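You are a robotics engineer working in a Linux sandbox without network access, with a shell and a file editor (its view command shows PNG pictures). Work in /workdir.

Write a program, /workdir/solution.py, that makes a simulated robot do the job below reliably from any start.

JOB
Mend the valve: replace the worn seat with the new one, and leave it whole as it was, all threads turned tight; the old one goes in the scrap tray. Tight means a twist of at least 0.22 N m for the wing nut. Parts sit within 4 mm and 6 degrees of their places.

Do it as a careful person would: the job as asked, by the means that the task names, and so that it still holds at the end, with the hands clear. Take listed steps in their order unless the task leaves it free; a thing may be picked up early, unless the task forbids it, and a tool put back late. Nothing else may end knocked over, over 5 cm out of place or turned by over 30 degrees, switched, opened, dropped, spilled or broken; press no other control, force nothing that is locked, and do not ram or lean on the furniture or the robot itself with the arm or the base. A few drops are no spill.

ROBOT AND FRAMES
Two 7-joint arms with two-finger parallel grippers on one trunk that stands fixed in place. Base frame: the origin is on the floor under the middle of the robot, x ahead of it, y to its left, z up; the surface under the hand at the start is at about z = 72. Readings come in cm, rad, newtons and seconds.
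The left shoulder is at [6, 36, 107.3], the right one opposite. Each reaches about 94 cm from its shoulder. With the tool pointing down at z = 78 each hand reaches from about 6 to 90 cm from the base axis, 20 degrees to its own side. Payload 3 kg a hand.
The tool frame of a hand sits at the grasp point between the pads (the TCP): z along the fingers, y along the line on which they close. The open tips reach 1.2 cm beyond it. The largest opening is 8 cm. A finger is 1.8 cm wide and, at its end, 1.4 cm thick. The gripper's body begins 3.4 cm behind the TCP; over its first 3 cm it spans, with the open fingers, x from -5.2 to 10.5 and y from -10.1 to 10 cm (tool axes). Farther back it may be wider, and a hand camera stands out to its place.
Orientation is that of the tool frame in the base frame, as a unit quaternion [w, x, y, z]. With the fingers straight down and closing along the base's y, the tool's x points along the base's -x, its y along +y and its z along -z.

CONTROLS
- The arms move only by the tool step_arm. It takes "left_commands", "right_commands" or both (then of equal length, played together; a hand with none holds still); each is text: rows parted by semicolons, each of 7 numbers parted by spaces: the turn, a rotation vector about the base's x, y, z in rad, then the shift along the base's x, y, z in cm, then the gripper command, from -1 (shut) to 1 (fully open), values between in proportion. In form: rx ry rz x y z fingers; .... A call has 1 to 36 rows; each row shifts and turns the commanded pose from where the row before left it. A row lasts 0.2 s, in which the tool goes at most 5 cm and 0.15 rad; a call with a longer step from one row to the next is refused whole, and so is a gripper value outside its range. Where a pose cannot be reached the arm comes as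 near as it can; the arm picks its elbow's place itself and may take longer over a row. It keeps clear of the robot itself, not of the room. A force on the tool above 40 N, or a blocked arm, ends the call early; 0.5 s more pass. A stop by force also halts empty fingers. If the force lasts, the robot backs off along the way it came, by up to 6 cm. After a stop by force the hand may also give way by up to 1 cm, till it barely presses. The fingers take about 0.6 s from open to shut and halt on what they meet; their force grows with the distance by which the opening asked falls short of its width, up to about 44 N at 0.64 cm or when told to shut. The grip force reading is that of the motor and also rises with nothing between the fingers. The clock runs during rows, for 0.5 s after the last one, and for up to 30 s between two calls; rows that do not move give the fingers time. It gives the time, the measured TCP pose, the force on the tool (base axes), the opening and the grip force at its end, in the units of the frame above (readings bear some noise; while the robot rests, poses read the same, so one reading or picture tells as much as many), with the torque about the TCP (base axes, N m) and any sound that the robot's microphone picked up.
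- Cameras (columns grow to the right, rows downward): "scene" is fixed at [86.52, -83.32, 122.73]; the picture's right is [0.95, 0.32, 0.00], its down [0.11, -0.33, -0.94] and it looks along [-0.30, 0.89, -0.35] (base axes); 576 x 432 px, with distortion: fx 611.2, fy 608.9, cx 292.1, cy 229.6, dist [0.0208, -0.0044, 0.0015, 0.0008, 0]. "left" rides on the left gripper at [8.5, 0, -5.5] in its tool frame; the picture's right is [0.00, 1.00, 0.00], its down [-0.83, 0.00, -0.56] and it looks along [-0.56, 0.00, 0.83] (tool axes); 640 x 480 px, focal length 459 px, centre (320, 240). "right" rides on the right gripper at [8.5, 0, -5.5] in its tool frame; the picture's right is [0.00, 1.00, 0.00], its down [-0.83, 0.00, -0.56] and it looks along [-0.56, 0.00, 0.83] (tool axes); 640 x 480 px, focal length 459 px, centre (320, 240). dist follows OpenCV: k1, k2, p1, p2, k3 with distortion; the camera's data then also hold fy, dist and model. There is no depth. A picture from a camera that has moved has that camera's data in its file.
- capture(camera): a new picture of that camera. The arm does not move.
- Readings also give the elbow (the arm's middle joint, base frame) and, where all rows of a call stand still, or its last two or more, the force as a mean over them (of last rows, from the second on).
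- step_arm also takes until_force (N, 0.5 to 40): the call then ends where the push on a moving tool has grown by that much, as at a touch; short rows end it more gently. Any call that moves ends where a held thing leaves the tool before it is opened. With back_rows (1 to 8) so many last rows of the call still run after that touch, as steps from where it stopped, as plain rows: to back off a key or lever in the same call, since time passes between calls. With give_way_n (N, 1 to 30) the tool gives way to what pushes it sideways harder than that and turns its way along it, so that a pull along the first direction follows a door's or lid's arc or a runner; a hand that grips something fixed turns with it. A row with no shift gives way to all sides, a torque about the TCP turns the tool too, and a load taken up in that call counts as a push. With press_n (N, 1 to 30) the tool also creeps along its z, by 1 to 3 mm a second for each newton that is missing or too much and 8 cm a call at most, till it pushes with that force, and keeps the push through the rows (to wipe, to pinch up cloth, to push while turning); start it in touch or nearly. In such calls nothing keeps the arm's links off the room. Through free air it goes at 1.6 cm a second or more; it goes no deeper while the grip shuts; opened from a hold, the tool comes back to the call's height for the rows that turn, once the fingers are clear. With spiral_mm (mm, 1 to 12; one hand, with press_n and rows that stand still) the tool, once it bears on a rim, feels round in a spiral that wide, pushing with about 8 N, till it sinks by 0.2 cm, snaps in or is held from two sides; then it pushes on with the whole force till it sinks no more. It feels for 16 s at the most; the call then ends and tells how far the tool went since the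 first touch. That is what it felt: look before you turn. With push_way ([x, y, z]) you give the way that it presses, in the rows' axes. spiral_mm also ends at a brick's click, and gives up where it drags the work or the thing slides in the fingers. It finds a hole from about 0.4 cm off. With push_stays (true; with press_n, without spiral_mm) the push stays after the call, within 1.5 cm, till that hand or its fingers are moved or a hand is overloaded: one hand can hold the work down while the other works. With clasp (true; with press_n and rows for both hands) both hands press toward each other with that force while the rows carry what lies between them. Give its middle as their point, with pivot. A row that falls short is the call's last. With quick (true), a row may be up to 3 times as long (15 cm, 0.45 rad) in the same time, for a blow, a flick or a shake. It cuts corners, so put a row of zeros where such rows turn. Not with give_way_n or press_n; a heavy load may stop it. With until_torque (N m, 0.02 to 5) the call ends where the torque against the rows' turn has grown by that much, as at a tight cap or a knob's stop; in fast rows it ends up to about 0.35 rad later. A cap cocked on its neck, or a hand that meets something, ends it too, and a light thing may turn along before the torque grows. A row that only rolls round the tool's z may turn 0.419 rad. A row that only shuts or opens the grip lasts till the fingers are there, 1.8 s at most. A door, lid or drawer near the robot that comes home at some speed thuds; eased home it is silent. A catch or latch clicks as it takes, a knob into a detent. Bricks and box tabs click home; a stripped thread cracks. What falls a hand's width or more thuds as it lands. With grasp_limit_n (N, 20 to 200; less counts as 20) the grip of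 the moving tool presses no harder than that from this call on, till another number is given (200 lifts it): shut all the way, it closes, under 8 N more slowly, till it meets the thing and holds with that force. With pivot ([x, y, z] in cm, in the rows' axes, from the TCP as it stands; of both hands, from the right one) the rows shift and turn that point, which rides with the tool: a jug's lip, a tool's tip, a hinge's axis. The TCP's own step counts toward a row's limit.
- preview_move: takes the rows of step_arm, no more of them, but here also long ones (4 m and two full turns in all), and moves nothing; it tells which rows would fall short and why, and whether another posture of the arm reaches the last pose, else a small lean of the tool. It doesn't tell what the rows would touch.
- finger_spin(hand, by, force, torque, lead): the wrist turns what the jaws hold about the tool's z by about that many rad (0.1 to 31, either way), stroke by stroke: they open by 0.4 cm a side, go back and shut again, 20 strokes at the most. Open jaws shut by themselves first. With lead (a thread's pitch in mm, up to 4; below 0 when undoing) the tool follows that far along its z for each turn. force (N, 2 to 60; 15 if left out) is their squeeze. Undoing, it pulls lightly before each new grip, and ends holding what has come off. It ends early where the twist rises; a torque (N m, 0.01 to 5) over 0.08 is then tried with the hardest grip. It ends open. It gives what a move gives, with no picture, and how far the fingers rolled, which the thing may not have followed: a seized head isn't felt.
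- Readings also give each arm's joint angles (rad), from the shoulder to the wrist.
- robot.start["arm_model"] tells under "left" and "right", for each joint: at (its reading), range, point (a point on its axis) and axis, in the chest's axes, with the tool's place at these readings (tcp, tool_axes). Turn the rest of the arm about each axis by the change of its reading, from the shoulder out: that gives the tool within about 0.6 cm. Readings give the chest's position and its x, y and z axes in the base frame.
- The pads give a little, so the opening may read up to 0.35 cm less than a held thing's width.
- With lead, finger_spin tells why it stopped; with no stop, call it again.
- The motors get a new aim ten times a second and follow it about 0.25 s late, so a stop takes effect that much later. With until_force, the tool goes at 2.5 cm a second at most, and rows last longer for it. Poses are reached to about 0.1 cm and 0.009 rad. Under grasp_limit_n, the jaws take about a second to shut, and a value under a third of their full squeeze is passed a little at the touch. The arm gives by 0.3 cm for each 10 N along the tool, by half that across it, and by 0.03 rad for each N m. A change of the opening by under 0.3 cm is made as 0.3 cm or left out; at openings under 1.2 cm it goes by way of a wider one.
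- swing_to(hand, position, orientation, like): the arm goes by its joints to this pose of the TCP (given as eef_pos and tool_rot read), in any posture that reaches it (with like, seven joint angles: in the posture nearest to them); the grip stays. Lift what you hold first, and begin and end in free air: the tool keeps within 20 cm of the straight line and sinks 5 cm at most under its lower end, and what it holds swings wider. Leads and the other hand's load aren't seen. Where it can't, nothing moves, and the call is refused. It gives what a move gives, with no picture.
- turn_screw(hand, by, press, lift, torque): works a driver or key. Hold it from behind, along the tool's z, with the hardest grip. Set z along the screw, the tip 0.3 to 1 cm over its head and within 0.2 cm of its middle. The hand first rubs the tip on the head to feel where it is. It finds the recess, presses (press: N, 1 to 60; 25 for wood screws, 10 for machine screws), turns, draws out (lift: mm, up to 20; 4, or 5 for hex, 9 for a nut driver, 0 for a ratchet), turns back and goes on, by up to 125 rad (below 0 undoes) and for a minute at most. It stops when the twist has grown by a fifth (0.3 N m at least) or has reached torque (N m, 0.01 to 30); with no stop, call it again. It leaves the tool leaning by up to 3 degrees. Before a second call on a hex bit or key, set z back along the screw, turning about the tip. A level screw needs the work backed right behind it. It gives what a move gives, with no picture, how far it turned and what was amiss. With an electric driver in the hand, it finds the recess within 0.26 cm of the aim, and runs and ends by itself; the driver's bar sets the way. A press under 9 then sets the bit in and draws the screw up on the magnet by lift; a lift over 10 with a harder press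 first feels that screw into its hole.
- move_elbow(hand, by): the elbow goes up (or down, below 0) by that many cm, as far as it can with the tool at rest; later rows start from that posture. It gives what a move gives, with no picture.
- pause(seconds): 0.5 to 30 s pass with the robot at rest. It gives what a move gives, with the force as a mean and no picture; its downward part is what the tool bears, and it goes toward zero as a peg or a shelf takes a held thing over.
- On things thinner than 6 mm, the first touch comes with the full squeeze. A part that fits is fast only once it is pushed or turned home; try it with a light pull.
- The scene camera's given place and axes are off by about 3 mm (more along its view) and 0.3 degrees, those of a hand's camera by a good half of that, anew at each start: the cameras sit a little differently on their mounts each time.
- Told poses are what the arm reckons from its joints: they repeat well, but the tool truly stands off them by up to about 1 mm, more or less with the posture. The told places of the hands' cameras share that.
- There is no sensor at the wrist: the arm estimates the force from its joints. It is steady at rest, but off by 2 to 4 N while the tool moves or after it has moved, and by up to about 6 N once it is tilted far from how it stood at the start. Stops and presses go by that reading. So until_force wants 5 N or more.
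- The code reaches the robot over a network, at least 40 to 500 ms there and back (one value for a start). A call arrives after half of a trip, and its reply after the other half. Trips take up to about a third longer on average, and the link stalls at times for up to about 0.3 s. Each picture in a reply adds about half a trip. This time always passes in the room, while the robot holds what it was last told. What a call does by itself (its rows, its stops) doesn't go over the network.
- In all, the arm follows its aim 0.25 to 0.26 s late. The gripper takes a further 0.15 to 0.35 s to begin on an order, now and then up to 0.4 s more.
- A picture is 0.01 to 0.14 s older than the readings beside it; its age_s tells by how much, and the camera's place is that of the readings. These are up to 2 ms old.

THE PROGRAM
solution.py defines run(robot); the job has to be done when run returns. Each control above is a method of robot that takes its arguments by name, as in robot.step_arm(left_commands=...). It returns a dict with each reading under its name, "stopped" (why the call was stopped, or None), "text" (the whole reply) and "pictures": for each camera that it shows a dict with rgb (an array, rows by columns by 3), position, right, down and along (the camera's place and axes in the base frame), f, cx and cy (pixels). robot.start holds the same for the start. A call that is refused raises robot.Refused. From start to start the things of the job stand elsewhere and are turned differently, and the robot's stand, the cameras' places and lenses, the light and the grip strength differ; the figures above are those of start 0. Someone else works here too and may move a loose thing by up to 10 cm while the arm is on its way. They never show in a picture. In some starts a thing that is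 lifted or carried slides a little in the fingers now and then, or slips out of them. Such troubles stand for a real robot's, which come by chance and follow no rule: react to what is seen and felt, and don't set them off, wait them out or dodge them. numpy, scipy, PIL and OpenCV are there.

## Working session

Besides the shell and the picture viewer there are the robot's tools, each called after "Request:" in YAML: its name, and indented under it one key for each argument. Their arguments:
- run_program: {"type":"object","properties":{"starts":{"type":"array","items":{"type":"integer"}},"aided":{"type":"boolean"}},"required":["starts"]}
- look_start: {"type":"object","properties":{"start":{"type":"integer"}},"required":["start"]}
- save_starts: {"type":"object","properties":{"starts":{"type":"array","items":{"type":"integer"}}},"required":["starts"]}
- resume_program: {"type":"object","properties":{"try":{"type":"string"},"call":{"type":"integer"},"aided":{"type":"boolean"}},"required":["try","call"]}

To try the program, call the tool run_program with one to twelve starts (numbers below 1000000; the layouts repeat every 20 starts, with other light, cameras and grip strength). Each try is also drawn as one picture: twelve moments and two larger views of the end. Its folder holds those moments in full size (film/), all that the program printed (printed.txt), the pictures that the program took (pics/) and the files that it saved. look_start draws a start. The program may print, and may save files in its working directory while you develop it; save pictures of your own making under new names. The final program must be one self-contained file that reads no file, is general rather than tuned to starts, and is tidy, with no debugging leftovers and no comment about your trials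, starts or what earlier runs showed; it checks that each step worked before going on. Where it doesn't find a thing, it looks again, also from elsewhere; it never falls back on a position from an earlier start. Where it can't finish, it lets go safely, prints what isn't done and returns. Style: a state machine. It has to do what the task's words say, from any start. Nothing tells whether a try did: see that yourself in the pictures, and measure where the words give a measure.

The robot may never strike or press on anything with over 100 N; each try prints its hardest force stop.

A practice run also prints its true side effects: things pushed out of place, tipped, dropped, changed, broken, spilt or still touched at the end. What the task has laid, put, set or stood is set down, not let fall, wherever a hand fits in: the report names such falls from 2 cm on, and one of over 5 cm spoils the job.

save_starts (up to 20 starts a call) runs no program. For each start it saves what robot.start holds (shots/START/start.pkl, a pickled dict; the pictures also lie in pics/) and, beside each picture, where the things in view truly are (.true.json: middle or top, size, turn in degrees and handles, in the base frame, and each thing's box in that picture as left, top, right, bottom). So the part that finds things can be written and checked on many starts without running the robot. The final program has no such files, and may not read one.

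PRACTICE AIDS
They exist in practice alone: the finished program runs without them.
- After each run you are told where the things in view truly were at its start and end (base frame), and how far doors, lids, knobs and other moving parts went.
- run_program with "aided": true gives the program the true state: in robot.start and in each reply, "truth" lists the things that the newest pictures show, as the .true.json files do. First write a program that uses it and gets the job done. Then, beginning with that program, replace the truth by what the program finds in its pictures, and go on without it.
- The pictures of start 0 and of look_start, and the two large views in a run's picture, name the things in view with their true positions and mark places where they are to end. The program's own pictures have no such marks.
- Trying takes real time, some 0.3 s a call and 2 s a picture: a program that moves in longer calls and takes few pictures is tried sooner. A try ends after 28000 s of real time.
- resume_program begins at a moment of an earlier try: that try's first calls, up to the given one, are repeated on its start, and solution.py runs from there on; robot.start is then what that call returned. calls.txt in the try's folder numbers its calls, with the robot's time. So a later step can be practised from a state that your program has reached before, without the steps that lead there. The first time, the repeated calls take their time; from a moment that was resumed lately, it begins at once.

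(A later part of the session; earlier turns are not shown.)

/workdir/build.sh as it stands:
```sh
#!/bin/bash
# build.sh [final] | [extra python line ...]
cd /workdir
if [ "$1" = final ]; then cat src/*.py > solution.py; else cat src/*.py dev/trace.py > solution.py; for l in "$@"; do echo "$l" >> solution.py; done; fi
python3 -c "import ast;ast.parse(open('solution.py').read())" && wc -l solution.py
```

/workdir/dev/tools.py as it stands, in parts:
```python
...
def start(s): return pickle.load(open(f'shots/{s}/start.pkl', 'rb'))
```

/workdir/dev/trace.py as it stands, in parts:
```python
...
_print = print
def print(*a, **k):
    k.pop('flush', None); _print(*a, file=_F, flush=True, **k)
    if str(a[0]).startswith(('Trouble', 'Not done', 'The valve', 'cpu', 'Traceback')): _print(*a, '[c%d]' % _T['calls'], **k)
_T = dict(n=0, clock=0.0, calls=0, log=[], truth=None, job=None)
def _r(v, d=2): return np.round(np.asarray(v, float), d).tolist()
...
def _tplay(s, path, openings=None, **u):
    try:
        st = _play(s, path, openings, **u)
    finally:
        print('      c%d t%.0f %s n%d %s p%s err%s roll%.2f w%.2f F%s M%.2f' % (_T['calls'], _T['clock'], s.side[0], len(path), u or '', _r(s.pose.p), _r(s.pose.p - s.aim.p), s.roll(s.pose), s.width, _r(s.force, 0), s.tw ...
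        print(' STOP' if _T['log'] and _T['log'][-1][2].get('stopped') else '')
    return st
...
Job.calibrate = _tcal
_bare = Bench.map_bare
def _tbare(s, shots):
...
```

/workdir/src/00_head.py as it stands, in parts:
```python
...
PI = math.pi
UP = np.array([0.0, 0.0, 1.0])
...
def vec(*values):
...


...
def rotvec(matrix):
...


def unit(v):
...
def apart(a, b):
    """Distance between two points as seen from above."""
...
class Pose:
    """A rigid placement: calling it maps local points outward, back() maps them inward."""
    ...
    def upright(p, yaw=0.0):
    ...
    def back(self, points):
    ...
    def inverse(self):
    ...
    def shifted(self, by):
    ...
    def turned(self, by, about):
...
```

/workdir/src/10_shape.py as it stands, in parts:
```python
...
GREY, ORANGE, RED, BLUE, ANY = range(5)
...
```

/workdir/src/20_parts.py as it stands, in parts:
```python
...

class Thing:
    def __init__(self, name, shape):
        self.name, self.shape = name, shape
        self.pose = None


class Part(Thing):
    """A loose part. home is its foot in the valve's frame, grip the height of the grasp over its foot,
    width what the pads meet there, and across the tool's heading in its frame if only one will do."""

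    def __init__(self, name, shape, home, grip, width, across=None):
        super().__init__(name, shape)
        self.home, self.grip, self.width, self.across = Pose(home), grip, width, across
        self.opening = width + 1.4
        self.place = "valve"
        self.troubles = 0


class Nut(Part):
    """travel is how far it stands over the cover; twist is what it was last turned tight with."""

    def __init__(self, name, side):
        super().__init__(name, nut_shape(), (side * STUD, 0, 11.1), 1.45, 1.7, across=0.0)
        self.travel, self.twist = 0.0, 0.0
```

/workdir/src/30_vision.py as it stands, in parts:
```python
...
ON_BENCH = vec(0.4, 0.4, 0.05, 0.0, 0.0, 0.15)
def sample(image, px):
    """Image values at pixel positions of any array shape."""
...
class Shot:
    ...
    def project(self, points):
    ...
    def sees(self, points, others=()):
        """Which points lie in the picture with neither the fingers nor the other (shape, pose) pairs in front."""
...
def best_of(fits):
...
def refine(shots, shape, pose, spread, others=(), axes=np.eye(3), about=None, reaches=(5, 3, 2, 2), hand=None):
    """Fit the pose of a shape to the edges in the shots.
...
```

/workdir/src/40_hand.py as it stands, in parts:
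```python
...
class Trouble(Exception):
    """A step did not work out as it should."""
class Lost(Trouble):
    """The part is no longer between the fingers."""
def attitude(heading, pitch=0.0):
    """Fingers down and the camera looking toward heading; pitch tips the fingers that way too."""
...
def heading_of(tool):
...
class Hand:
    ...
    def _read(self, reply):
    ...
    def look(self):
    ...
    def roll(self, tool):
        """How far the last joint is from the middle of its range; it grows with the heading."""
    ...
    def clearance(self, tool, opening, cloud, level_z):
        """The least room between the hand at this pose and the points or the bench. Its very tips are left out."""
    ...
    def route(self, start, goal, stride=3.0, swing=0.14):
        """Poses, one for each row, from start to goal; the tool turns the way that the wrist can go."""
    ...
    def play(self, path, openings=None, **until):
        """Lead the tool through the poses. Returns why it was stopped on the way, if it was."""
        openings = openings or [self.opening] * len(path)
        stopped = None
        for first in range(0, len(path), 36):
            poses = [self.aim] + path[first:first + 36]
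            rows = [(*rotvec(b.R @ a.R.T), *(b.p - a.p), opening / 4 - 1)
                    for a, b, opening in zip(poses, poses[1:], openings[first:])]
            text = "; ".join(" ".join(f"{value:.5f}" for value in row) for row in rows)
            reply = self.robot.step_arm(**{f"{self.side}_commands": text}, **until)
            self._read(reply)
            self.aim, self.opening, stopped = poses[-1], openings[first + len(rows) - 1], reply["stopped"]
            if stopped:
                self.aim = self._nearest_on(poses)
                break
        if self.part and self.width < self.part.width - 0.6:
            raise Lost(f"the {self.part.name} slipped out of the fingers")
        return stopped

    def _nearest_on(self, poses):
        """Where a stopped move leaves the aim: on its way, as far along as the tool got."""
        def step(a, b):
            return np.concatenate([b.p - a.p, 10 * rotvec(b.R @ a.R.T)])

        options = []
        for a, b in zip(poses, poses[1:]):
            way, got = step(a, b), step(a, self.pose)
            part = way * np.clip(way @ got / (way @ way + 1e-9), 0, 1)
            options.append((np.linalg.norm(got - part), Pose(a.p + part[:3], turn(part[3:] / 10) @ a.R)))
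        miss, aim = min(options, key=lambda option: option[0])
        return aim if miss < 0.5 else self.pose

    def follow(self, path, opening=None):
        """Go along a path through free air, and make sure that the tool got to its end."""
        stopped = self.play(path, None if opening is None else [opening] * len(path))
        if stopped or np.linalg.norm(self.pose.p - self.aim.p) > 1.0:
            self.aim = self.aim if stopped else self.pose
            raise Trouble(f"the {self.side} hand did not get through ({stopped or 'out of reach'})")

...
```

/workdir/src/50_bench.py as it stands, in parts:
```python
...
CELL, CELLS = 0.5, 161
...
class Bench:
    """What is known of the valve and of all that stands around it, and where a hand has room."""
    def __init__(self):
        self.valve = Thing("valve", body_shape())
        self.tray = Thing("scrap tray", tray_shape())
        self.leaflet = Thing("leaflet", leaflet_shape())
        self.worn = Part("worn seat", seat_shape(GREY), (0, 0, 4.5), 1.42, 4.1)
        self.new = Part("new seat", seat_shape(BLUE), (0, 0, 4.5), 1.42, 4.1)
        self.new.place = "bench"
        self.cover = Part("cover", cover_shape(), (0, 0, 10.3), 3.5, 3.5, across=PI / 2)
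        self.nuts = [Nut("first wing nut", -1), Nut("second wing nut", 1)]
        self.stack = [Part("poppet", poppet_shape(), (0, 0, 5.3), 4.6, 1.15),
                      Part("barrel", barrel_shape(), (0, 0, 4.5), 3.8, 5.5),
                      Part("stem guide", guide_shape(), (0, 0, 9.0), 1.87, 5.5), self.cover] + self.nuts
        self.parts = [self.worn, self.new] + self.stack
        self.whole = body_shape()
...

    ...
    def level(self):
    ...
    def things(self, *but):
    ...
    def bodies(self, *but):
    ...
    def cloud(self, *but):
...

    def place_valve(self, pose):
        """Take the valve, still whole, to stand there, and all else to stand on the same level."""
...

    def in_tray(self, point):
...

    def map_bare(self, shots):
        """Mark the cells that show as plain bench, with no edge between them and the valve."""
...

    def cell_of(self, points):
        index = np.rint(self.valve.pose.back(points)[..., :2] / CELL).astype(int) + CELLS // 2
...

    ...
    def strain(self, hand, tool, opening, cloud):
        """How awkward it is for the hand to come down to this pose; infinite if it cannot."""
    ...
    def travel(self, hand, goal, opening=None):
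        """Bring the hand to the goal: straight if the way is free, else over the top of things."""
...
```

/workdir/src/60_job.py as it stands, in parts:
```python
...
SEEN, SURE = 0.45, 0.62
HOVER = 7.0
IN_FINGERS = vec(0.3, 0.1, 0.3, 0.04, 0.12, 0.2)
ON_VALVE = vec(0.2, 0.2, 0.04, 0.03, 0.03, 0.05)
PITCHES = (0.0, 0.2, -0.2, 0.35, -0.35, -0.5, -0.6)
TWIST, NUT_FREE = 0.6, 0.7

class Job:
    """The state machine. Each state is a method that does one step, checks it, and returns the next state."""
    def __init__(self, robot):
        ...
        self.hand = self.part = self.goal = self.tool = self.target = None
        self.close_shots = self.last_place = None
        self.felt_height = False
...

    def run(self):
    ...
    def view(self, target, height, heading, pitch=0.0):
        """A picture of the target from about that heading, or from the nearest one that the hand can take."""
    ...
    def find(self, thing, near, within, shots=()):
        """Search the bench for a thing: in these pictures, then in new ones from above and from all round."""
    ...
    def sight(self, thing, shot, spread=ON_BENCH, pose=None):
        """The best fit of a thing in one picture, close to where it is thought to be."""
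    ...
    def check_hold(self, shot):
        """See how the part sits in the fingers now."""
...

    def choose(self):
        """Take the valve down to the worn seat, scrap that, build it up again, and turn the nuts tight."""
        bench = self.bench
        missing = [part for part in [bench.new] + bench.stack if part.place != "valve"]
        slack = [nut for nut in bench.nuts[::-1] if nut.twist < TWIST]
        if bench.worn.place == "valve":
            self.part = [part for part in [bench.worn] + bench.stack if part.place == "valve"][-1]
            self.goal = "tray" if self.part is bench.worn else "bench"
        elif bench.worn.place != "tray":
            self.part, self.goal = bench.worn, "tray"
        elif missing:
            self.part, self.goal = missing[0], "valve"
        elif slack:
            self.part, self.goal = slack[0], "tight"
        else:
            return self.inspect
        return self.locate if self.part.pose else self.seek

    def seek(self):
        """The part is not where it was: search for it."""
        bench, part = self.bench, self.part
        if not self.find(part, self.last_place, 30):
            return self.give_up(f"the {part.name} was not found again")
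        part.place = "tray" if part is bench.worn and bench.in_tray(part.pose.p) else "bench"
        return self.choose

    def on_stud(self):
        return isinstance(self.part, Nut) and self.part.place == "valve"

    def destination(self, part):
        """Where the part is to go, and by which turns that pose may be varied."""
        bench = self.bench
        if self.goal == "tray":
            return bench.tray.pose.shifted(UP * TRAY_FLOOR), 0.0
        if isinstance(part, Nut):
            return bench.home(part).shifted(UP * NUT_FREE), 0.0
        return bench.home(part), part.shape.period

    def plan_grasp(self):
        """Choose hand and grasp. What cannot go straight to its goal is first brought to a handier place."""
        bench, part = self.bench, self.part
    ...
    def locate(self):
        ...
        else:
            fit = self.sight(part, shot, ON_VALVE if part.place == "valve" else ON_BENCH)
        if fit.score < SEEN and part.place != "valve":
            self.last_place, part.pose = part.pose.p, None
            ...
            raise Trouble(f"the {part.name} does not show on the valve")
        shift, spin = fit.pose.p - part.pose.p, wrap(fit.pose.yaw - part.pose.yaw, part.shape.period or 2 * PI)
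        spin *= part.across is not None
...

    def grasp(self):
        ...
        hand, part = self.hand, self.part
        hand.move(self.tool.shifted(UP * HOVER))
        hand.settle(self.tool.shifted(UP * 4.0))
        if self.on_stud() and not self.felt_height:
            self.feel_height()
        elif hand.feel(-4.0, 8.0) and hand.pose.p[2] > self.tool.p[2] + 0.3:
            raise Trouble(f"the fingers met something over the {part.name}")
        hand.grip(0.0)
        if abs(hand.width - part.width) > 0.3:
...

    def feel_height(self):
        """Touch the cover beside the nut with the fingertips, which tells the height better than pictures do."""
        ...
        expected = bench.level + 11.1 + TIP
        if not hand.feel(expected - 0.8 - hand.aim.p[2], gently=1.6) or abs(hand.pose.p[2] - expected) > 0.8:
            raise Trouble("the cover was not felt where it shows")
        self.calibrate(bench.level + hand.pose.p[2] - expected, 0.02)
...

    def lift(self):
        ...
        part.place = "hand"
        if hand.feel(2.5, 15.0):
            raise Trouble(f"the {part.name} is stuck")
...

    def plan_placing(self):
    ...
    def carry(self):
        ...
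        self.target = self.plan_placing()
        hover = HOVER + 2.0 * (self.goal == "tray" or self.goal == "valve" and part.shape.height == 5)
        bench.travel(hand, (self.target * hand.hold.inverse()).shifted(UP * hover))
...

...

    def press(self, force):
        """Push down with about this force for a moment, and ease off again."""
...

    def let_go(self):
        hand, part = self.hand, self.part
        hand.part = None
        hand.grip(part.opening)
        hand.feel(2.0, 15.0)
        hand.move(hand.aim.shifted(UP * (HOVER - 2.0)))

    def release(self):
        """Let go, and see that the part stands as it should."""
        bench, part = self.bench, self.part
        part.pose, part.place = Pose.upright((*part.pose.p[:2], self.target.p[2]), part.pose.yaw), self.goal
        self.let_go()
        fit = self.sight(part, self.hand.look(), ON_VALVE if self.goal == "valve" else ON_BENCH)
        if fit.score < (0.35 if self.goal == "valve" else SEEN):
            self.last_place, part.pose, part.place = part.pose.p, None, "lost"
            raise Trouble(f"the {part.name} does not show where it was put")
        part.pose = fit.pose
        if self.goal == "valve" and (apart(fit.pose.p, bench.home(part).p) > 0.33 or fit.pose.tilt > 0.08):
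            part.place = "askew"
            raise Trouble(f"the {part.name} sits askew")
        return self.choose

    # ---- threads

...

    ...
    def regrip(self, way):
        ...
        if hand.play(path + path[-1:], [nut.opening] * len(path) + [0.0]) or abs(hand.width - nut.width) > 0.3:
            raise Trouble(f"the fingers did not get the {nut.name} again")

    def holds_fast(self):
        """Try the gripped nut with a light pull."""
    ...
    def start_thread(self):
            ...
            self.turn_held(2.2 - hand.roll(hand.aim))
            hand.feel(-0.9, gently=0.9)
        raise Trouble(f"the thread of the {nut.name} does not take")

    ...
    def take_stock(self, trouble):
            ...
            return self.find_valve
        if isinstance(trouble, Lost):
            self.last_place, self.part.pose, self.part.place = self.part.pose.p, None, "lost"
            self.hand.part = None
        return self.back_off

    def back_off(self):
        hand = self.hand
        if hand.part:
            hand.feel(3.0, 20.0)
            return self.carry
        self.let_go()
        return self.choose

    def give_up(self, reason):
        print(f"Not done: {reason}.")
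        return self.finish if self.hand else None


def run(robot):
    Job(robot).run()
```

View /workdir/tmp/m.jpg

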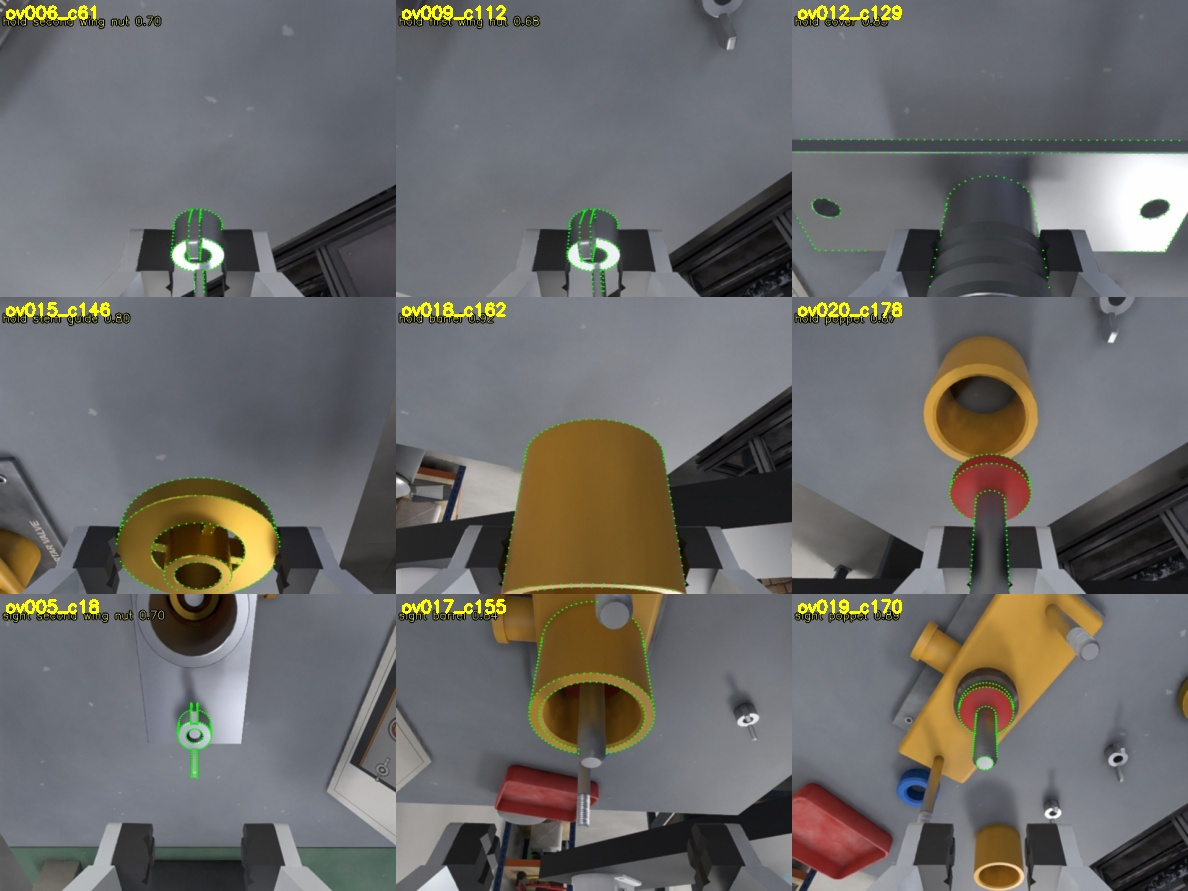

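```bash
cd /workdir && cat > dev/ed.py <<'E'
def sub(p,a,b,n=1):
    p='/workdir/src/'+p if not p.startswith(('/','dev')) else p
    s=open(p).read(); assert s.count(a)>=1,(p,a); assert n==0 or s.count(a)==n,(p,a,s.count(a)); s=s.replace(a,b); open(p,'w').write(s)
def between(p,a,b,new):
    """replace from the start of a up to (not including) b"""
    p='/workdir/src/'+p
    s=open(p).read(); i=s.index(a); j=s.index(b,i+1) if b else len(s); open(p,'w').write(s[:i]+new+s[j:])
E
python3 - <<'E'
import sys; sys.path.insert(0,'/workdir/dev')
from ed import *
sub('50_bench.py','(0, 0, 4.5), 3.8, 5.5)','(0, 0, 4.5), 4.6, 5.5)')
between('40_hand.py','        if self.part and self.width <','    def _nearest_on','''        if self.part and abs(self.width - self.part.width) > 0.4:
            self._read(self.robot.pause(seconds=1.0))
            if self.width < 0.15:
                raise Lost(f"the {self.part.name} slipped out of the fingers")
        return stopped

''')
between('40_hand.py','    def follow(self',None,'''    def trust_reading(self, share=0.5):
        """With no load on the tool, what it is off by is an error of the aim."""
        self.aim = self.aim.turned(share * rotvec(self.pose.R @ self.aim.R.T), self.aim.p)
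        self.aim = self.aim.shifted(share * (self.pose.p - self.aim.p))

    def follow(self, path, opening=None):
        """Go along a path through free air, and make sure that the tool got to its end."""
        stopped = self.play(path, None if opening is None else [opening] * len(path))
        if stopped or np.linalg.norm(self.pose.p - self.aim.p) > 1.0:
            self.aim = self.aim if stopped else self.pose
            raise Trouble(f"the {self.side} hand did not get through ({stopped or 'out of reach'})")
        self.trust_reading()

    def move(self, goal, stride=3.0):
        self.follow(self.route(self.aim, goal, stride))

    def settle(self, goal):
        """Move to a pose close by, unless the tool is there to a hair."""
        for _ in range(3):
            if np.linalg.norm(self.pose.p - goal.p) > 0.12 or np.linalg.norm(rotvec(self.pose.R @ goal.R.T)) > 0.015:
                self.move(goal, 2.0)

    def feel(self, goal, force=6.0, gently=0.0):
        """Go to the goal, the last stretch gently. True if something stopped the tool."""
        way = goal.p - self.aim.p
        slow = goal.shifted(-unit(way) * min(gently, np.linalg.norm(way)))
        path = self.route(self.aim, slow, 0.48) + (self.route(slow, goal, 0.12) if gently else [])
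        return bool(self.play(path, until_force=force))

    def rise(self, by, force=15.0):
        return self.feel(self.aim.shifted(UP * by), force)

    def grip(self, opening):
        self.play([self.aim] * 2, [opening] * 2)
''')
between('50_bench.py','    def map_bare','    def cell_of','''    def read_cells(self, shot, limit):
        """The cells that the picture shows, and those of them where it is grey and no rougher than the limit."""
        seen = shot.sees(self.cells.reshape(-1, 3), self.bodies()).reshape(CELLS, CELLS)
        seen = ndimage.binary_erosion(seen, iterations=2)
        px = shot.project(self.cells)
        shade = cv2.medianBlur(np.log(sample(cv2.GaussianBlur(shot.image, (0, 0), 2), px) + 12), 3)
        slope = np.sqrt(sum(cv2.Sobel(shade, cv2.CV_32F, *d) ** 2 for d in ((1, 0), (0, 1))).mean(2)) / 8
        return seen, seen & (slope < limit) & (sample(shot.paints, px)[..., GREY] > 0.5)

    def map_bare(self, shots):
        """Mark the cells that show as plain bench, with no edge between them and the valve."""
        steps = (np.arange(CELLS) - CELLS // 2) * CELL
        self.cells = self.valve.pose(np.dstack([*np.meshgrid(steps, steps, indexing="ij"), np.zeros((CELLS, CELLS))]))
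        plain, marked = np.zeros((2, CELLS, CELLS), bool)
        for shot in shots:
            seen, even = self.read_cells(shot, 0.03)
            plain |= even
            marked |= seen & ~even
        labels, _ = ndimage.label(ndimage.binary_erosion(plain & ~marked, iterations=2))
        beside = labels[np.linalg.norm(self.cells - self.valve.pose.p, axis=2) < 13]
        self.bare = ndimage.binary_dilation(np.isin(labels, beside[beside > 0]), iterations=2)

    def still_bare(self, shot, part, pose):
        """Whether the picture shows free bench for the part at this pose. If not, the map takes note."""
        seen, even = self.read_cells(shot, 0.1)
        under = np.zeros_like(self.bare)
        under[self.cell_of(pose(part.shape.skin))] = True
        taken = ndimage.binary_dilation(under, iterations=4) & self.bare & seen & ~even
        if taken.sum() > 5:
            self.bare &= ~ndimage.binary_dilation(taken, iterations=5)
        return taken.sum() <= 5

''')
E
cat dev/tools.py | head -30; ls runs/012_start0/pics | head -5; python3 - <<'E'
import pickle
d=pickle.load(open('/workdir/runs/012_start0/log.pkl','rb')); print(d['states'].keys()); print(d['log'][164][2]['text'][:900])
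E
```

```text
import json, pickle, glob, math, numpy as np, cv2
def load_pic(f):
    d = json.load(open(f[:-4] + '.json'))
    for k in ('position', 'right', 'down', 'along', 'dist'):
        if k in d: d[k] = np.array(d[k], float)
    d['rgb'] = cv2.imread(f)[:, :, ::-1].copy()
    return d
def proj(c, P):
    d = np.asarray(P, float) - c['position']
    z = d @ c['along']; x = d @ c['right'] / z; y = d @ c['down'] / z
    if 'dist' in c:
        k1, k2, p1, p2, k3 = c['dist']; r2 = x * x + y * y; k = 1 + k1 * r2 + k2 * r2 * r2
        x, y = x * k + 2 * p1 * x * y + p2 * (r2 + 2 * x * x), y * k + p1 * (r2 + 2 * y * y) + 2 * p2 * x * y
    u = np.stack([c['cx'] + c['f'] * x, c['cy'] + c.get('fy', c['f']) * y], -1)
    u[z < 1] = -1e4
    return u
def things(s):
    T = {}
    for c in ['scene', 'left', 'right']:
        for t in json.load(open(f'shots/{s}/pics/000_{c}.true.json'))['things']:
            T[(t['name'], tuple(t.get('centre', t.get('top'))))] = t
    return list(T.values())
def start(s): return pickle.load(open(f'shots/{s}/start.pkl', 'rb'))
000_left.json
000_left.png
000_right.json
000_right.png
000_scene.json
dict_keys([16, 68, 120, 136, 153, 168, 201, 206, 211, 216, 221, 226, 231, 236, 241])
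clock: 363.1
left_eef_pos: [40.0, 36.01, 109.98]
left_tool_rot: [0.001, 0.0, 1.0, -0.001]
left_ft_force: [-0.4, -0.8, 0.4]
left_moment: [0.21, -0.05, -0.06]
left_grip_width: 8.0
left_gripper_force: 0.0
left_joint angles: [0.145, -0.691, -0.127, 2.628, -0.086, 1.199, 0.077]
left_elbow: [-7.5, 39.01, 136.91]
right_eef_pos: [43.43, -11.86, 79.27]
right_tool_rot: [-0.032, 0.969, -0.175, -0.171]
right_ft_force: [0.4, 0.4, -0.7]
right_moment: [-0.09, 0.09, 0.18]
right_grip_width: 0.9
right_gripper_force: 0.1
right_joint angles: [-0.667, 0.796, 1.044, 2.365, -0.689, 0.754, -1.861]
right_elbow: [30.38, -46.1, 126.49]
right joints allow a turn about the tool's z of: [4.712, -2.094]
chest position: [0.01, -0.0, 107.3]
chest axes: [[1.0, 0.0, 0.0], [0.0, 1.0, 0.0], [0.0, 0.0, 1.0]]
stopped in row 1 (right hand): the held thing left the tool; the commanded pose is now the measured one
```

```bash
cd /workdir && python3 - <<'E'
import sys; sys.path.insert(0,'/workdir/dev')
from ed import *
J='60_job.py'
between('20_parts.py','class Thing:','class Nut','''class Thing:
    """Something on the bench. Once it is missed, its pose is None and last_seen tells where it was."""

    def __init__(self, name, shape):
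        self.name, self.shape = name, shape
        self.pose = self.last_seen = None

    def miss(self):
        self.pose, self.last_seen = None, self.pose.p


class Part(Thing):
    """A loose part. home is its foot in the valve's frame, grip the height of the grasp over its foot,
    width what the pads meet there, and across the tool's heading in its frame if only one will do.
    Its place is "valve", "askew" (on the valve, but not home), "bench", "tray" or "hand"."""

    def __init__(self, name, shape, home, grip, width, across=None):
        super().__init__(name, shape)
        self.home, self.grip, self.width, self.across = Pose(home), grip, width, across
        self.opening = width + 1.4
        self.place = "valve"
        self.misses = 0


''')
sub(J,"self.close_shots = self.last_place = None","self.close_shots = None")
sub(J,"TWIST, NUT_FREE = 0.6, 0.7","TWIST, NUT_FREE = 0.7, 0.7")
sub(J,"ON_VALVE = vec(0.2, 0.2, 0.04, 0.03, 0.03, 0.05)\n","ON_VALVE = vec(0.2, 0.2, 0.04, 0.03, 0.03, 0.05)\nASKEW = vec(0.5, 0.5, 0.5, 0.2, 0.2, 0.2)\n")
between(J,'    def choose(self)','    def on_stud','''    def choose(self):
        """Take the valve down to the worn seat, scrap that, build it up again, and turn the nuts tight."""
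        bench = self.bench
        missed = [part for part in bench.parts if not part.pose]
        to_fit = [part for part in [bench.new] + bench.stack if part.place != "valve"]
        slack = [nut for nut in bench.nuts[::-1] if nut.twist < TWIST]
        if missed:
            self.part = missed[0]
            return self.seek
        if bench.worn.place in ("valve", "askew"):
            self.part = [part for part in [bench.worn] + bench.stack if part.place in ("valve", "askew")][-1]
            self.goal = "tray" if self.part is bench.worn else "bench"
        elif bench.worn.place != "tray":
            self.part, self.goal = bench.worn, "tray"
        elif to_fit:
            self.part, self.goal = to_fit[0], "valve"
        elif slack:
            self.part, self.goal = slack[0], "tight"
        else:
            return self.inspect
        return self.locate

    def seek(self):
        """The part is not where it was: look for it on the valve, in the tray and on the bench."""
        bench, part = self.bench, self.part
        home = bench.home(part).shifted(UP * NUT_FREE * isinstance(part, Nut))
        if apart(part.last_seen, home.p) < 3:
            shots = [self.view(home.p, 17, heading_of(self.hand.aim) + spin) for spin in (0.0, PI / 2)]
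            fits = [self.sight(part, shot, spread, home) for shot in shots for spread in (ON_VALVE, ASKEW)]
            fit = best_of(refine(shots, part.shape, fit.pose, ASKEW, bench.bodies()) for fit in fits)
            if fit.score > SEEN:
                part.pose = fit.pose
                part.place = "valve" if bench.is_home(part) else "askew"
                return self.choose
        if not self.find(part, part.last_seen, 30):
            return self.give_up(f"the {part.name} was not found again")
        part.place = "tray" if part is bench.worn and bench.in_tray(part.pose.p) else "bench"
        return self.choose

''')
sub('50_bench.py','''    def place_valve(self''','''    def is_home(self, part):
        off = part.pose.p - self.home(part).p
        return math.hypot(*off[:2]) < 0.33 and abs(off[2]) < 0.25 and part.pose.tilt < 0.08

    def place_valve(self''')
between(J,'        else:\n            fit = self.sight(part, shot, ON_VALVE if part.place','        shift, spin =','''        else:
            fit = self.sight(part, shot, {"valve": ON_VALVE, "askew": ASKEW}.get(part.place, ON_BENCH))
        if fit.score < SEEN and part.place != "valve":
            part.miss()
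            return self.seek
        if fit.score < 0.3:
            raise Trouble(f"the {part.name} does not show on the valve")
''')
between(J,'        hand.move(self.tool.shifted(UP * HOVER))\n        hand.settle','        hand.grip(0.0)','''        hand.move(self.tool.shifted(UP * HOVER))
        if self.on_stud() and not self.felt_height:
            self.feel_height()
        elif hand.feel(self.tool, 8.0) and hand.pose.p[2] > self.tool.p[2] + 0.3:
            raise Trouble(f"the fingers met something over the {part.name}")
''')
sub(J,'''        if not hand.feel(expected - 0.8 - hand.aim.p[2], gently=1.6) or abs(hand.pose.p[2] - expected) > 0.8:
''','''        touched = hand.feel(self.tool.shifted(UP * (expected - 0.8 - self.tool.p[2])), gently=1.6)
        if not touched or abs(hand.pose.p[2] - expected) > 0.8:
''')
sub(J,"if hand.feel(2.5, 15.0):","if hand.rise(2.5, 30.0):")
between(J,'        hover = HOVER + 2.0','    def press(self','''        hover = HOVER + 2.0 * (self.goal == "tray")
        bench.travel(hand, (self.target * hand.hold.inverse()).shifted(UP * hover))
        shot = hand.look()
        self.check_hold(shot)
        if self.goal == "bench" and not bench.still_bare(shot, part, self.target):
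            return self.carry
        if self.goal == "tray":
            before, fit = bench.tray.pose, self.sight(bench.tray, shot)
            if fit.score > SEEN:
                bench.tray.pose = fit.pose
            elif not self.find(bench.tray, before.p, 30):
                return self.give_up("the scrap tray was not found again")
            if apart(before.p, bench.tray.pose.p) > 0.6:
                return self.carry
        self.tool = self.target * hand.hold.inverse()
        if bench.strain(hand, self.tool, part.opening, bench.cloud(part)) == math.inf:
            raise Trouble(f"the {part.name} has shifted in the fingers")
        hand.move(self.tool.shifted(UP * hover))
        return self.fit if self.goal == "valve" else self.set_down

    def set_down(self):
        """Lower the part till it bears on the bench or the tray's floor."""
        hand, part = self.hand, self.part
        if not hand.feel(self.tool.shifted(-UP * 0.7), gently=1.5):
            raise Trouble(f"the {part.name} found nothing to stand on")
        if hand.pose.p[2] > self.tool.p[2] + 0.45:
            raise Trouble(f"the {part.name} met something on its way down")
        return self.release

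    def fit(self):
        """Lower the part onto the valve and see by the depth that it is home. After a miss, aim a little aside."""
        hand, part = self.hand, self.part
        tool = self.tool.shifted(0.16 * level(2.4 * part.misses) * (part.misses > 1))
        if not hand.feel(tool.shifted(UP * 3.2), 8.0):
            hand.trust_reading()
            hand.settle(tool.shifted(UP * 3.2))
            hand.feel(tool.shifted(-UP * 0.6), gently=1.4)
        for force in () if isinstance(part, Nut) else (12.0, 28.0):
            if force < 20 or 0.15 < hand.pose.p[2] - tool.p[2] < 0.5 and part is self.bench.new:
                self.press(force)
        short = hand.pose.p[2] - tool.p[2]
        if abs(short) > 0.25:
            part.misses += 1
            raise Trouble(f"the {part.name} stopped {short:.2f} cm short of its place")
        return self.start_thread if isinstance(part, Nut) else self.release

''')
between(J,'    def let_go(self','    # ---- threads','''    def let_go(self):
        hand, part = self.hand, self.part
        hand.part = None
        hand.grip(part.opening)
        hand.rise(2.0)
        hand.move(hand.aim.shifted(UP * (HOVER - 2.0)))

    def release(self):
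        """Let go, and see that the part stands as it should."""
        bench, part = self.bench, self.part
        part.pose, part.place = Pose.upright((*part.pose.p[:2], self.target.p[2]), part.pose.yaw), self.goal
        self.let_go()
        fit = self.sight(part, self.hand.look(), ON_VALVE if self.goal == "valve" else ON_BENCH)
        part.pose = fit.pose
        if fit.score < SEEN or self.goal == "valve" and not bench.is_home(part):
            part.miss()
            raise Trouble(f"the {part.name} does not show where it was put")
        return self.choose

''')
sub(J,'''            raise Trouble(f"the fingers did not get the {nut.name} again")
''','''            raise Trouble(f"the fingers did not get the {nut.name} again")
        hand.trust_reading()
''')
sub(J,"hand.feel(-0.9, gently=0.9)","hand.feel(hand.aim.shifted(-UP * 0.9), gently=0.9)")
between(J,'        if isinstance(trouble, Lost):','def run(robot)','''        if isinstance(trouble, Lost):
            self.part.miss()
            self.hand.part = None
            return self.draw_back
        return self.back_off

    def draw_back(self):
        """The part has fallen and may stand round the fingers, so they rise before they open."""
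        self.hand.rise(4.0)
        self.hand.grip(8.0)
        return self.choose

    def back_off(self):
        hand = self.hand
        if hand.part:
            hand.rise(3.0, 20.0)
            return self.carry
        self.let_go()
        return self.choose

    def give_up(self, reason):
        print(f"Not done: {reason}.")
        return self.finish if self.hand else None


''')
sub('dev/trace.py',"_bare = Bench.map_bare","""_sb = Bench.still_bare
def _tsb(s, shot, part, pose):
    seen, even = s.read_cells(shot, 0.1); under = np.zeros_like(s.bare); under[s.cell_of(pose(part.shape.skin))] = True
    m = ndimage.binary_dilation(under, iterations=4); print('    bare: seen %d of %d, rough %d' % ((m & seen).sum(), m.sum(), (m & seen & ~even & s.bare).sum())); return _sb(s, shot, part, pose)
Bench.still_bare = _tsb
_bare = Bench.map_bare""")
sub('dev/trace.py',"""% (_T['calls'], _T['clock'], s.side[0], len(path), u or '', _r(s.pose.p), _r(s.pose.p - s.aim.p), s.roll(s.pose), s.width, _r(s.force, 0), s.twist), end='')""","""% (_T['calls'], _T['clock'], s.side[0], len(path), ''.join('%s%g' % (k[6], v) for k, v in u.items()), _r(s.pose.p), _r(s.pose.p - s.aim.p), s.roll(s.pose), s.width, [int(round(x)) for x in s.force], s.twist), end='')""")
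sub('dev/trace.py',"k.pop('flush', None); _print(*a, file=_F, flush=True, **k)","k.pop('flush', None); _print(*[str(x).replace(', ', ',') for x in a], file=_F, flush=True, **k)")
E
cat > dev/plan.py <<'E'
"""offline: run the planner over the whole job with true poses"""
import sys, glob, time; sys.path.insert(0,'dev')
from tools import *
exec(''.join(open(f).read() for f in sorted(glob.glob('src/*.py'))))
class R:
    Refused=KeyError
    def __init__(s,st): s.start=st
def setup(s, seat=None):
    T=things(s); g=lambda n:[t for t in T if t['name']==n]
    j=Job(R(start(s))); b=j.bench
    v=(g('valve barrel') or g('outlet cover'))[0]; y=math.radians((g('outlet cover') or [v])[0]['yaw'])
    b.valve.pose=Pose.upright((*v['centre'][:2],72),y); b.place_valve(b.valve.pose)
    j.hands.sort(key=lambda h:apart(h.shoulder,b.valve.pose.p)); j.hand=j.hands[0]
    b.new.pose=Pose((*g('new seat')[0]['centre'][:2],72)) if seat is None else Pose(b.valve.pose((*seat,0)))
    t=g('scrap tray'); b.tray.pose=Pose.upright((*t[0]['centre'][:2],72),math.radians(t[0]['yaw'])) if t else Pose.upright(b.valve.pose((-22,0,0)),y)
    l=g('leaflet')
    if l:
        ly=math.radians(l[0]['yaw']); b.leaflet.pose=Pose.upright(Pose.upright((*l[0]['centre'][:2],72),ly)((0,-9.65,0)),ly)
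    else: b.leaflet.pose=Pose.upright(b.valve.pose((8.6,7.4,0) if s==11 else (0,16,0)),y)
    steps=(np.arange(CELLS)-CELLS//2)*CELL; U,V=np.meshgrid(steps,steps,indexing='ij')
    b.cells=b.valve.pose(np.dstack([U,V,0*U])); L=b.leaflet.pose.back(b.cells)
    b.bare=(abs(U)<32)&(V>-26)&(V<18)&~((abs(L[...,0])<22)&(L[...,1]>-1))&~((abs(U)<9.5)&(abs(V)<6))
    for th in (b.new,b.tray): b.bare&=np.linalg.norm(b.cells-th.pose.p,axis=2)>th.shape.radius+0.5
    for h in j.hands: h.pose=h.aim=Pose((h.shoulder[0]+34,h.shoulder[1],110),attitude(0.0))
    return j
def pitch(tool): return math.asin(-tool.R[2,0])
def play(j, only=None, verbose=True):
    b=j.bench; out=[]
    for n in range(30):
        st=j.choose()
        if st.__name__!='locate' or j.goal=='tight': break
        part=j.part
        try: hand,tool=j.plan_grasp()
        except Trouble as e: out.append('!!'+str(e)); break
        j.hand=hand; hand.aim=hand.pose=tool; cl=hand.clearance(tool,part.opening,b.cloud(part),72)
        hand.part,hand.hold=part,tool.inverse()*part.pose; g0=j.goal
        try: tg=j.plan_placing()
        except Trouble as e: out.append('!!'+str(e)); break
        t2=tg*hand.hold.inverse(); hand.aim=hand.pose=t2; hand.part=None
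        part.pose,part.place=tg,j.goal
        odd=abs(pitch(tool))>0.01 or hand is not j.hands[0] or cl<0.55 or g0!=j.goal or (part in(b.new,b.worn) and j.goal=='bench')
        if verbose>1 or odd: out.append('%s>%s[%s p%.2f c%.1f uv%s]'%(part.name,j.goal,hand.side[0],pitch(tool),cl,np.round(b.valve.pose.back(tg.p)[:2]).astype(int).tolist()))
    else: out.append('!!loop')
    return out
if __name__=='__main__':
    for s in map(int,sys.argv[2:]) if sys.argv[2:] else range(20):
        t=time.time(); o=play(setup(s),verbose=int(sys.argv[1])); print(s,'%.0fs'%(time.time()-t),' '.join(o))
E
python3 dev/plan.py 2 0; python3 dev/plan.py 1
```

```text
0 2s second wing nut>bench[r p-0.00 c0.9 uv[0, -14]] first wing nut>bench[r p-0.00 c0.9 uv[-9, -15]] cover>bench[r p-0.00 c2.2 uv[17, 1]] stem guide>bench[r p-0.00 c1.0 uv[10, -14]] barrel>bench[r p-0.00 c0.8 uv[-19, -14]] poppet>bench[r p-0.00 c2.3 uv[20, -14]] worn seat>tray[r p-0.00 c0.9 uv[-26, 4]] new seat>valve[r p-0.00 c1.5 uv[0, 0]] poppet>valve[r p-0.00 c4.4 uv[0, 0]] barrel>valve[r p-0.00 c5.0 uv[0, 0]] stem guide>valve[r p-0.00 c2.7 uv[0, 0]] cover>valve[r p-0.00 c4.7 uv[0, 0]] first wing nut>valve[r p-0.00 c3.3 uv[-7, 0]] second wing nut>valve[r p-0.00 c3.2 uv[7, 0]]
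0 2s 
1 2s 
2 2s 
3 2s 
4 2s 
5 2s 
6 2s 
7 1s !!no hand can get at the new seat
8 2s new seat>valve[r p-0.00 c0.5 uv[0, 0]]
9 2s 
10 2s 
11 2s 
12 2s 
13 2s 
14 2s 
15 2s new seat>bench[r p-0.20 c0.6 uv[-13, -10]]
16 2s 
17 2s 
18 2s 
19 2s 
```

```bash
cd /workdir && ./build.sh
```

```text
1700 solution.py
```

Request:
run_program:
  starts: [0,15,9]
  aided: true

```text
start 0: the program ran to its end; ended at 896 s after 400 calls; force stops 0; side effects: none; picture: runs/013_start0/film.png
truly, at the start (base frame, cm): new seat middle [56.4, -5.6, 72.8], turned -79.0 degrees; valve barrel middle [67.1, -14.8, 79.0], turned -45.0 degrees; stem guide middle [67.1, -14.8, 82.0], turned -45.0 degrees; outlet cover middle [67.1, -14.8, 84.9], turned -45.0 degrees; wing nut middle [62.4, -10.1, 84.3], turned -45.0 degrees; wing nut middle [71.8, -19.4, 84.3], turned -45.0 degrees; scrap top [51.5, 7.0, 72.4], turned -64.0 degrees; scrap tray middle [51.5, 7.0, 73.2], turned -64.0 degrees
truly, at the end (base frame, cm): new seat middle [67.2, -14.8, 77.3], turned -92.0 degrees; valve barrel middle [67.2, -14.8, 79.0], turned -44.0 degrees; stem guide middle [67.3, -14.8, 82.1], turned -47.0 degrees; outlet cover middle [67.2, -14.9, 85.0], turned -46.0 degrees; wing nut middle [62.4, -10.1, 84.6], turned 62.0 degrees; wing nut middle [71.8, -19.5, 84.2], turned -140.0 degrees; worn seat middle [51.7, 7.1, 73.2], turned -65.0 degrees; scrap top [51.5, 7.0, 72.4], turned -64.0 degrees
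Trouble: the cover slipped out of the fingers. [c259]
The valve has its new seat, both nuts are tight, and the worn seat is in the scrap tray. [c398]
cpu 17 s, clock 896, calls 400, troubles 1 [c400]

start 15: the program ran to its end; ended at 896 s after 407 calls; force stops 0; side effects: none; picture: runs/013_start15/film.png
truly, at the start (base frame, cm): new seat middle [75.0, -15.4, 72.8], turned -28.0 degrees; valve barrel middle [67.1, -7.7, 79.0], turned -45.0 degrees; stem guide middle [67.1, -7.7, 82.0], turned -45.0 degrees; outlet cover middle [67.1, -7.7, 84.9], turned -45.0 degrees; wing nut middle [62.4, -3.0, 84.3], turned -45.0 degrees; wing nut middle [71.8, -12.4, 84.3], turned -45.0 degrees; scrap top [51.4, -0.3, 72.4], turned -44.0 degrees
truly, at the end (base frame, cm): valve barrel middle [67.0, -7.8, 79.0], turned -45.0 degrees; stem guide middle [67.1, -7.7, 82.1], turned -44.0 degrees; outlet cover middle [67.1, -7.8, 85.0], turned -45.0 degrees; wing nut middle [62.4, -3.0, 84.6], turned 58.0 degrees; wing nut middle [71.8, -12.4, 84.2], turned -130.0 degrees; worn seat middle [51.4, -0.2, 73.2], turned -55.0 degrees; scrap top [51.4, -0.3, 72.4], turned -44.0 degrees
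The valve has its new seat, both nuts are tight, and the worn seat is in the scrap tray. [c405]
cpu 18 s, clock 896, calls 407, troubles 0 [c407]

start 9: the program ran to its end; ended at 322 s after 138 calls; force stops 0; side effects: cv cover is still touched; picture: runs/013_start9/film.png
truly, at the start (base frame, cm): new seat middle [53.3, 49.3, 72.8], turned 66.0 degrees; valve barrel middle [62.9, 42.0, 79.0], turned 0.0 degrees; stem guide middle [62.9, 42.0, 82.0], turned 0.0 degrees; outlet cover middle [62.9, 42.0, 84.9], turned 0.0 degrees; wing nut middle [56.3, 42.0, 84.3], turned 0.0 degrees; wing nut middle [69.5, 42.0, 84.3], turned 0.0 degrees; scrap top [45.6, 29.6, 72.4], turned -34.0 degrees; leaflet middle [59.5, 69.2, 85.3], turned -3.0 degrees; scrap tray middle [45.6, 29.6, 73.2], turned -34.0 degrees
truly, at the end (base frame, cm): new seat middle [53.3, 49.3, 72.8], turned 66.0 degrees; valve poppet middle [62.9, 42.0, 80.5], turned 0.0 degrees; valve barrel middle [62.9, 42.0, 79.0], turned 0.0 degrees; stem guide middle [62.9, 42.0, 82.0], turned 0.0 degrees; outlet cover middle [80.9, 24.4, 111.5], turned 150.0 degrees; wing nut middle [42.4, 47.1, 73.2], turned 66.0 degrees; wing nut middle [81.4, 41.0, 73.2], turned 31.0 degrees; scrap top [45.6, 29.6, 72.4], turned -34.0 degrees; test cube middle [102.3, 22.0, 74.5], turned -3.0 degrees
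Trouble: there is no room for the cover. [c125]
Trouble: there is no room for the cover. [c126]
Trouble: there is no room for the cover. [c127]
Trouble: there is no room for the cover. [c128]
Trouble: there is no room for the cover. [c129]
Trouble: there is no room for the cover. [c130]
Trouble: there is no room for the cover. [c131]
Trouble: there is no room for the cover. [c132]
Trouble: there is no room for the cover. [c133]
Trouble: there is no room for the cover. [c134]
Trouble: there is no room for the cover. [c135]
Trouble: there is no room for the cover. [c136]
Trouble: there is no room for the cover. [c137]
Not done: too many steps failed. [c137]
Trouble: the left hand did not get through (out of reach). [c138]
cpu 9 s, clock 322, calls 138, troubles 14 [c138]
```

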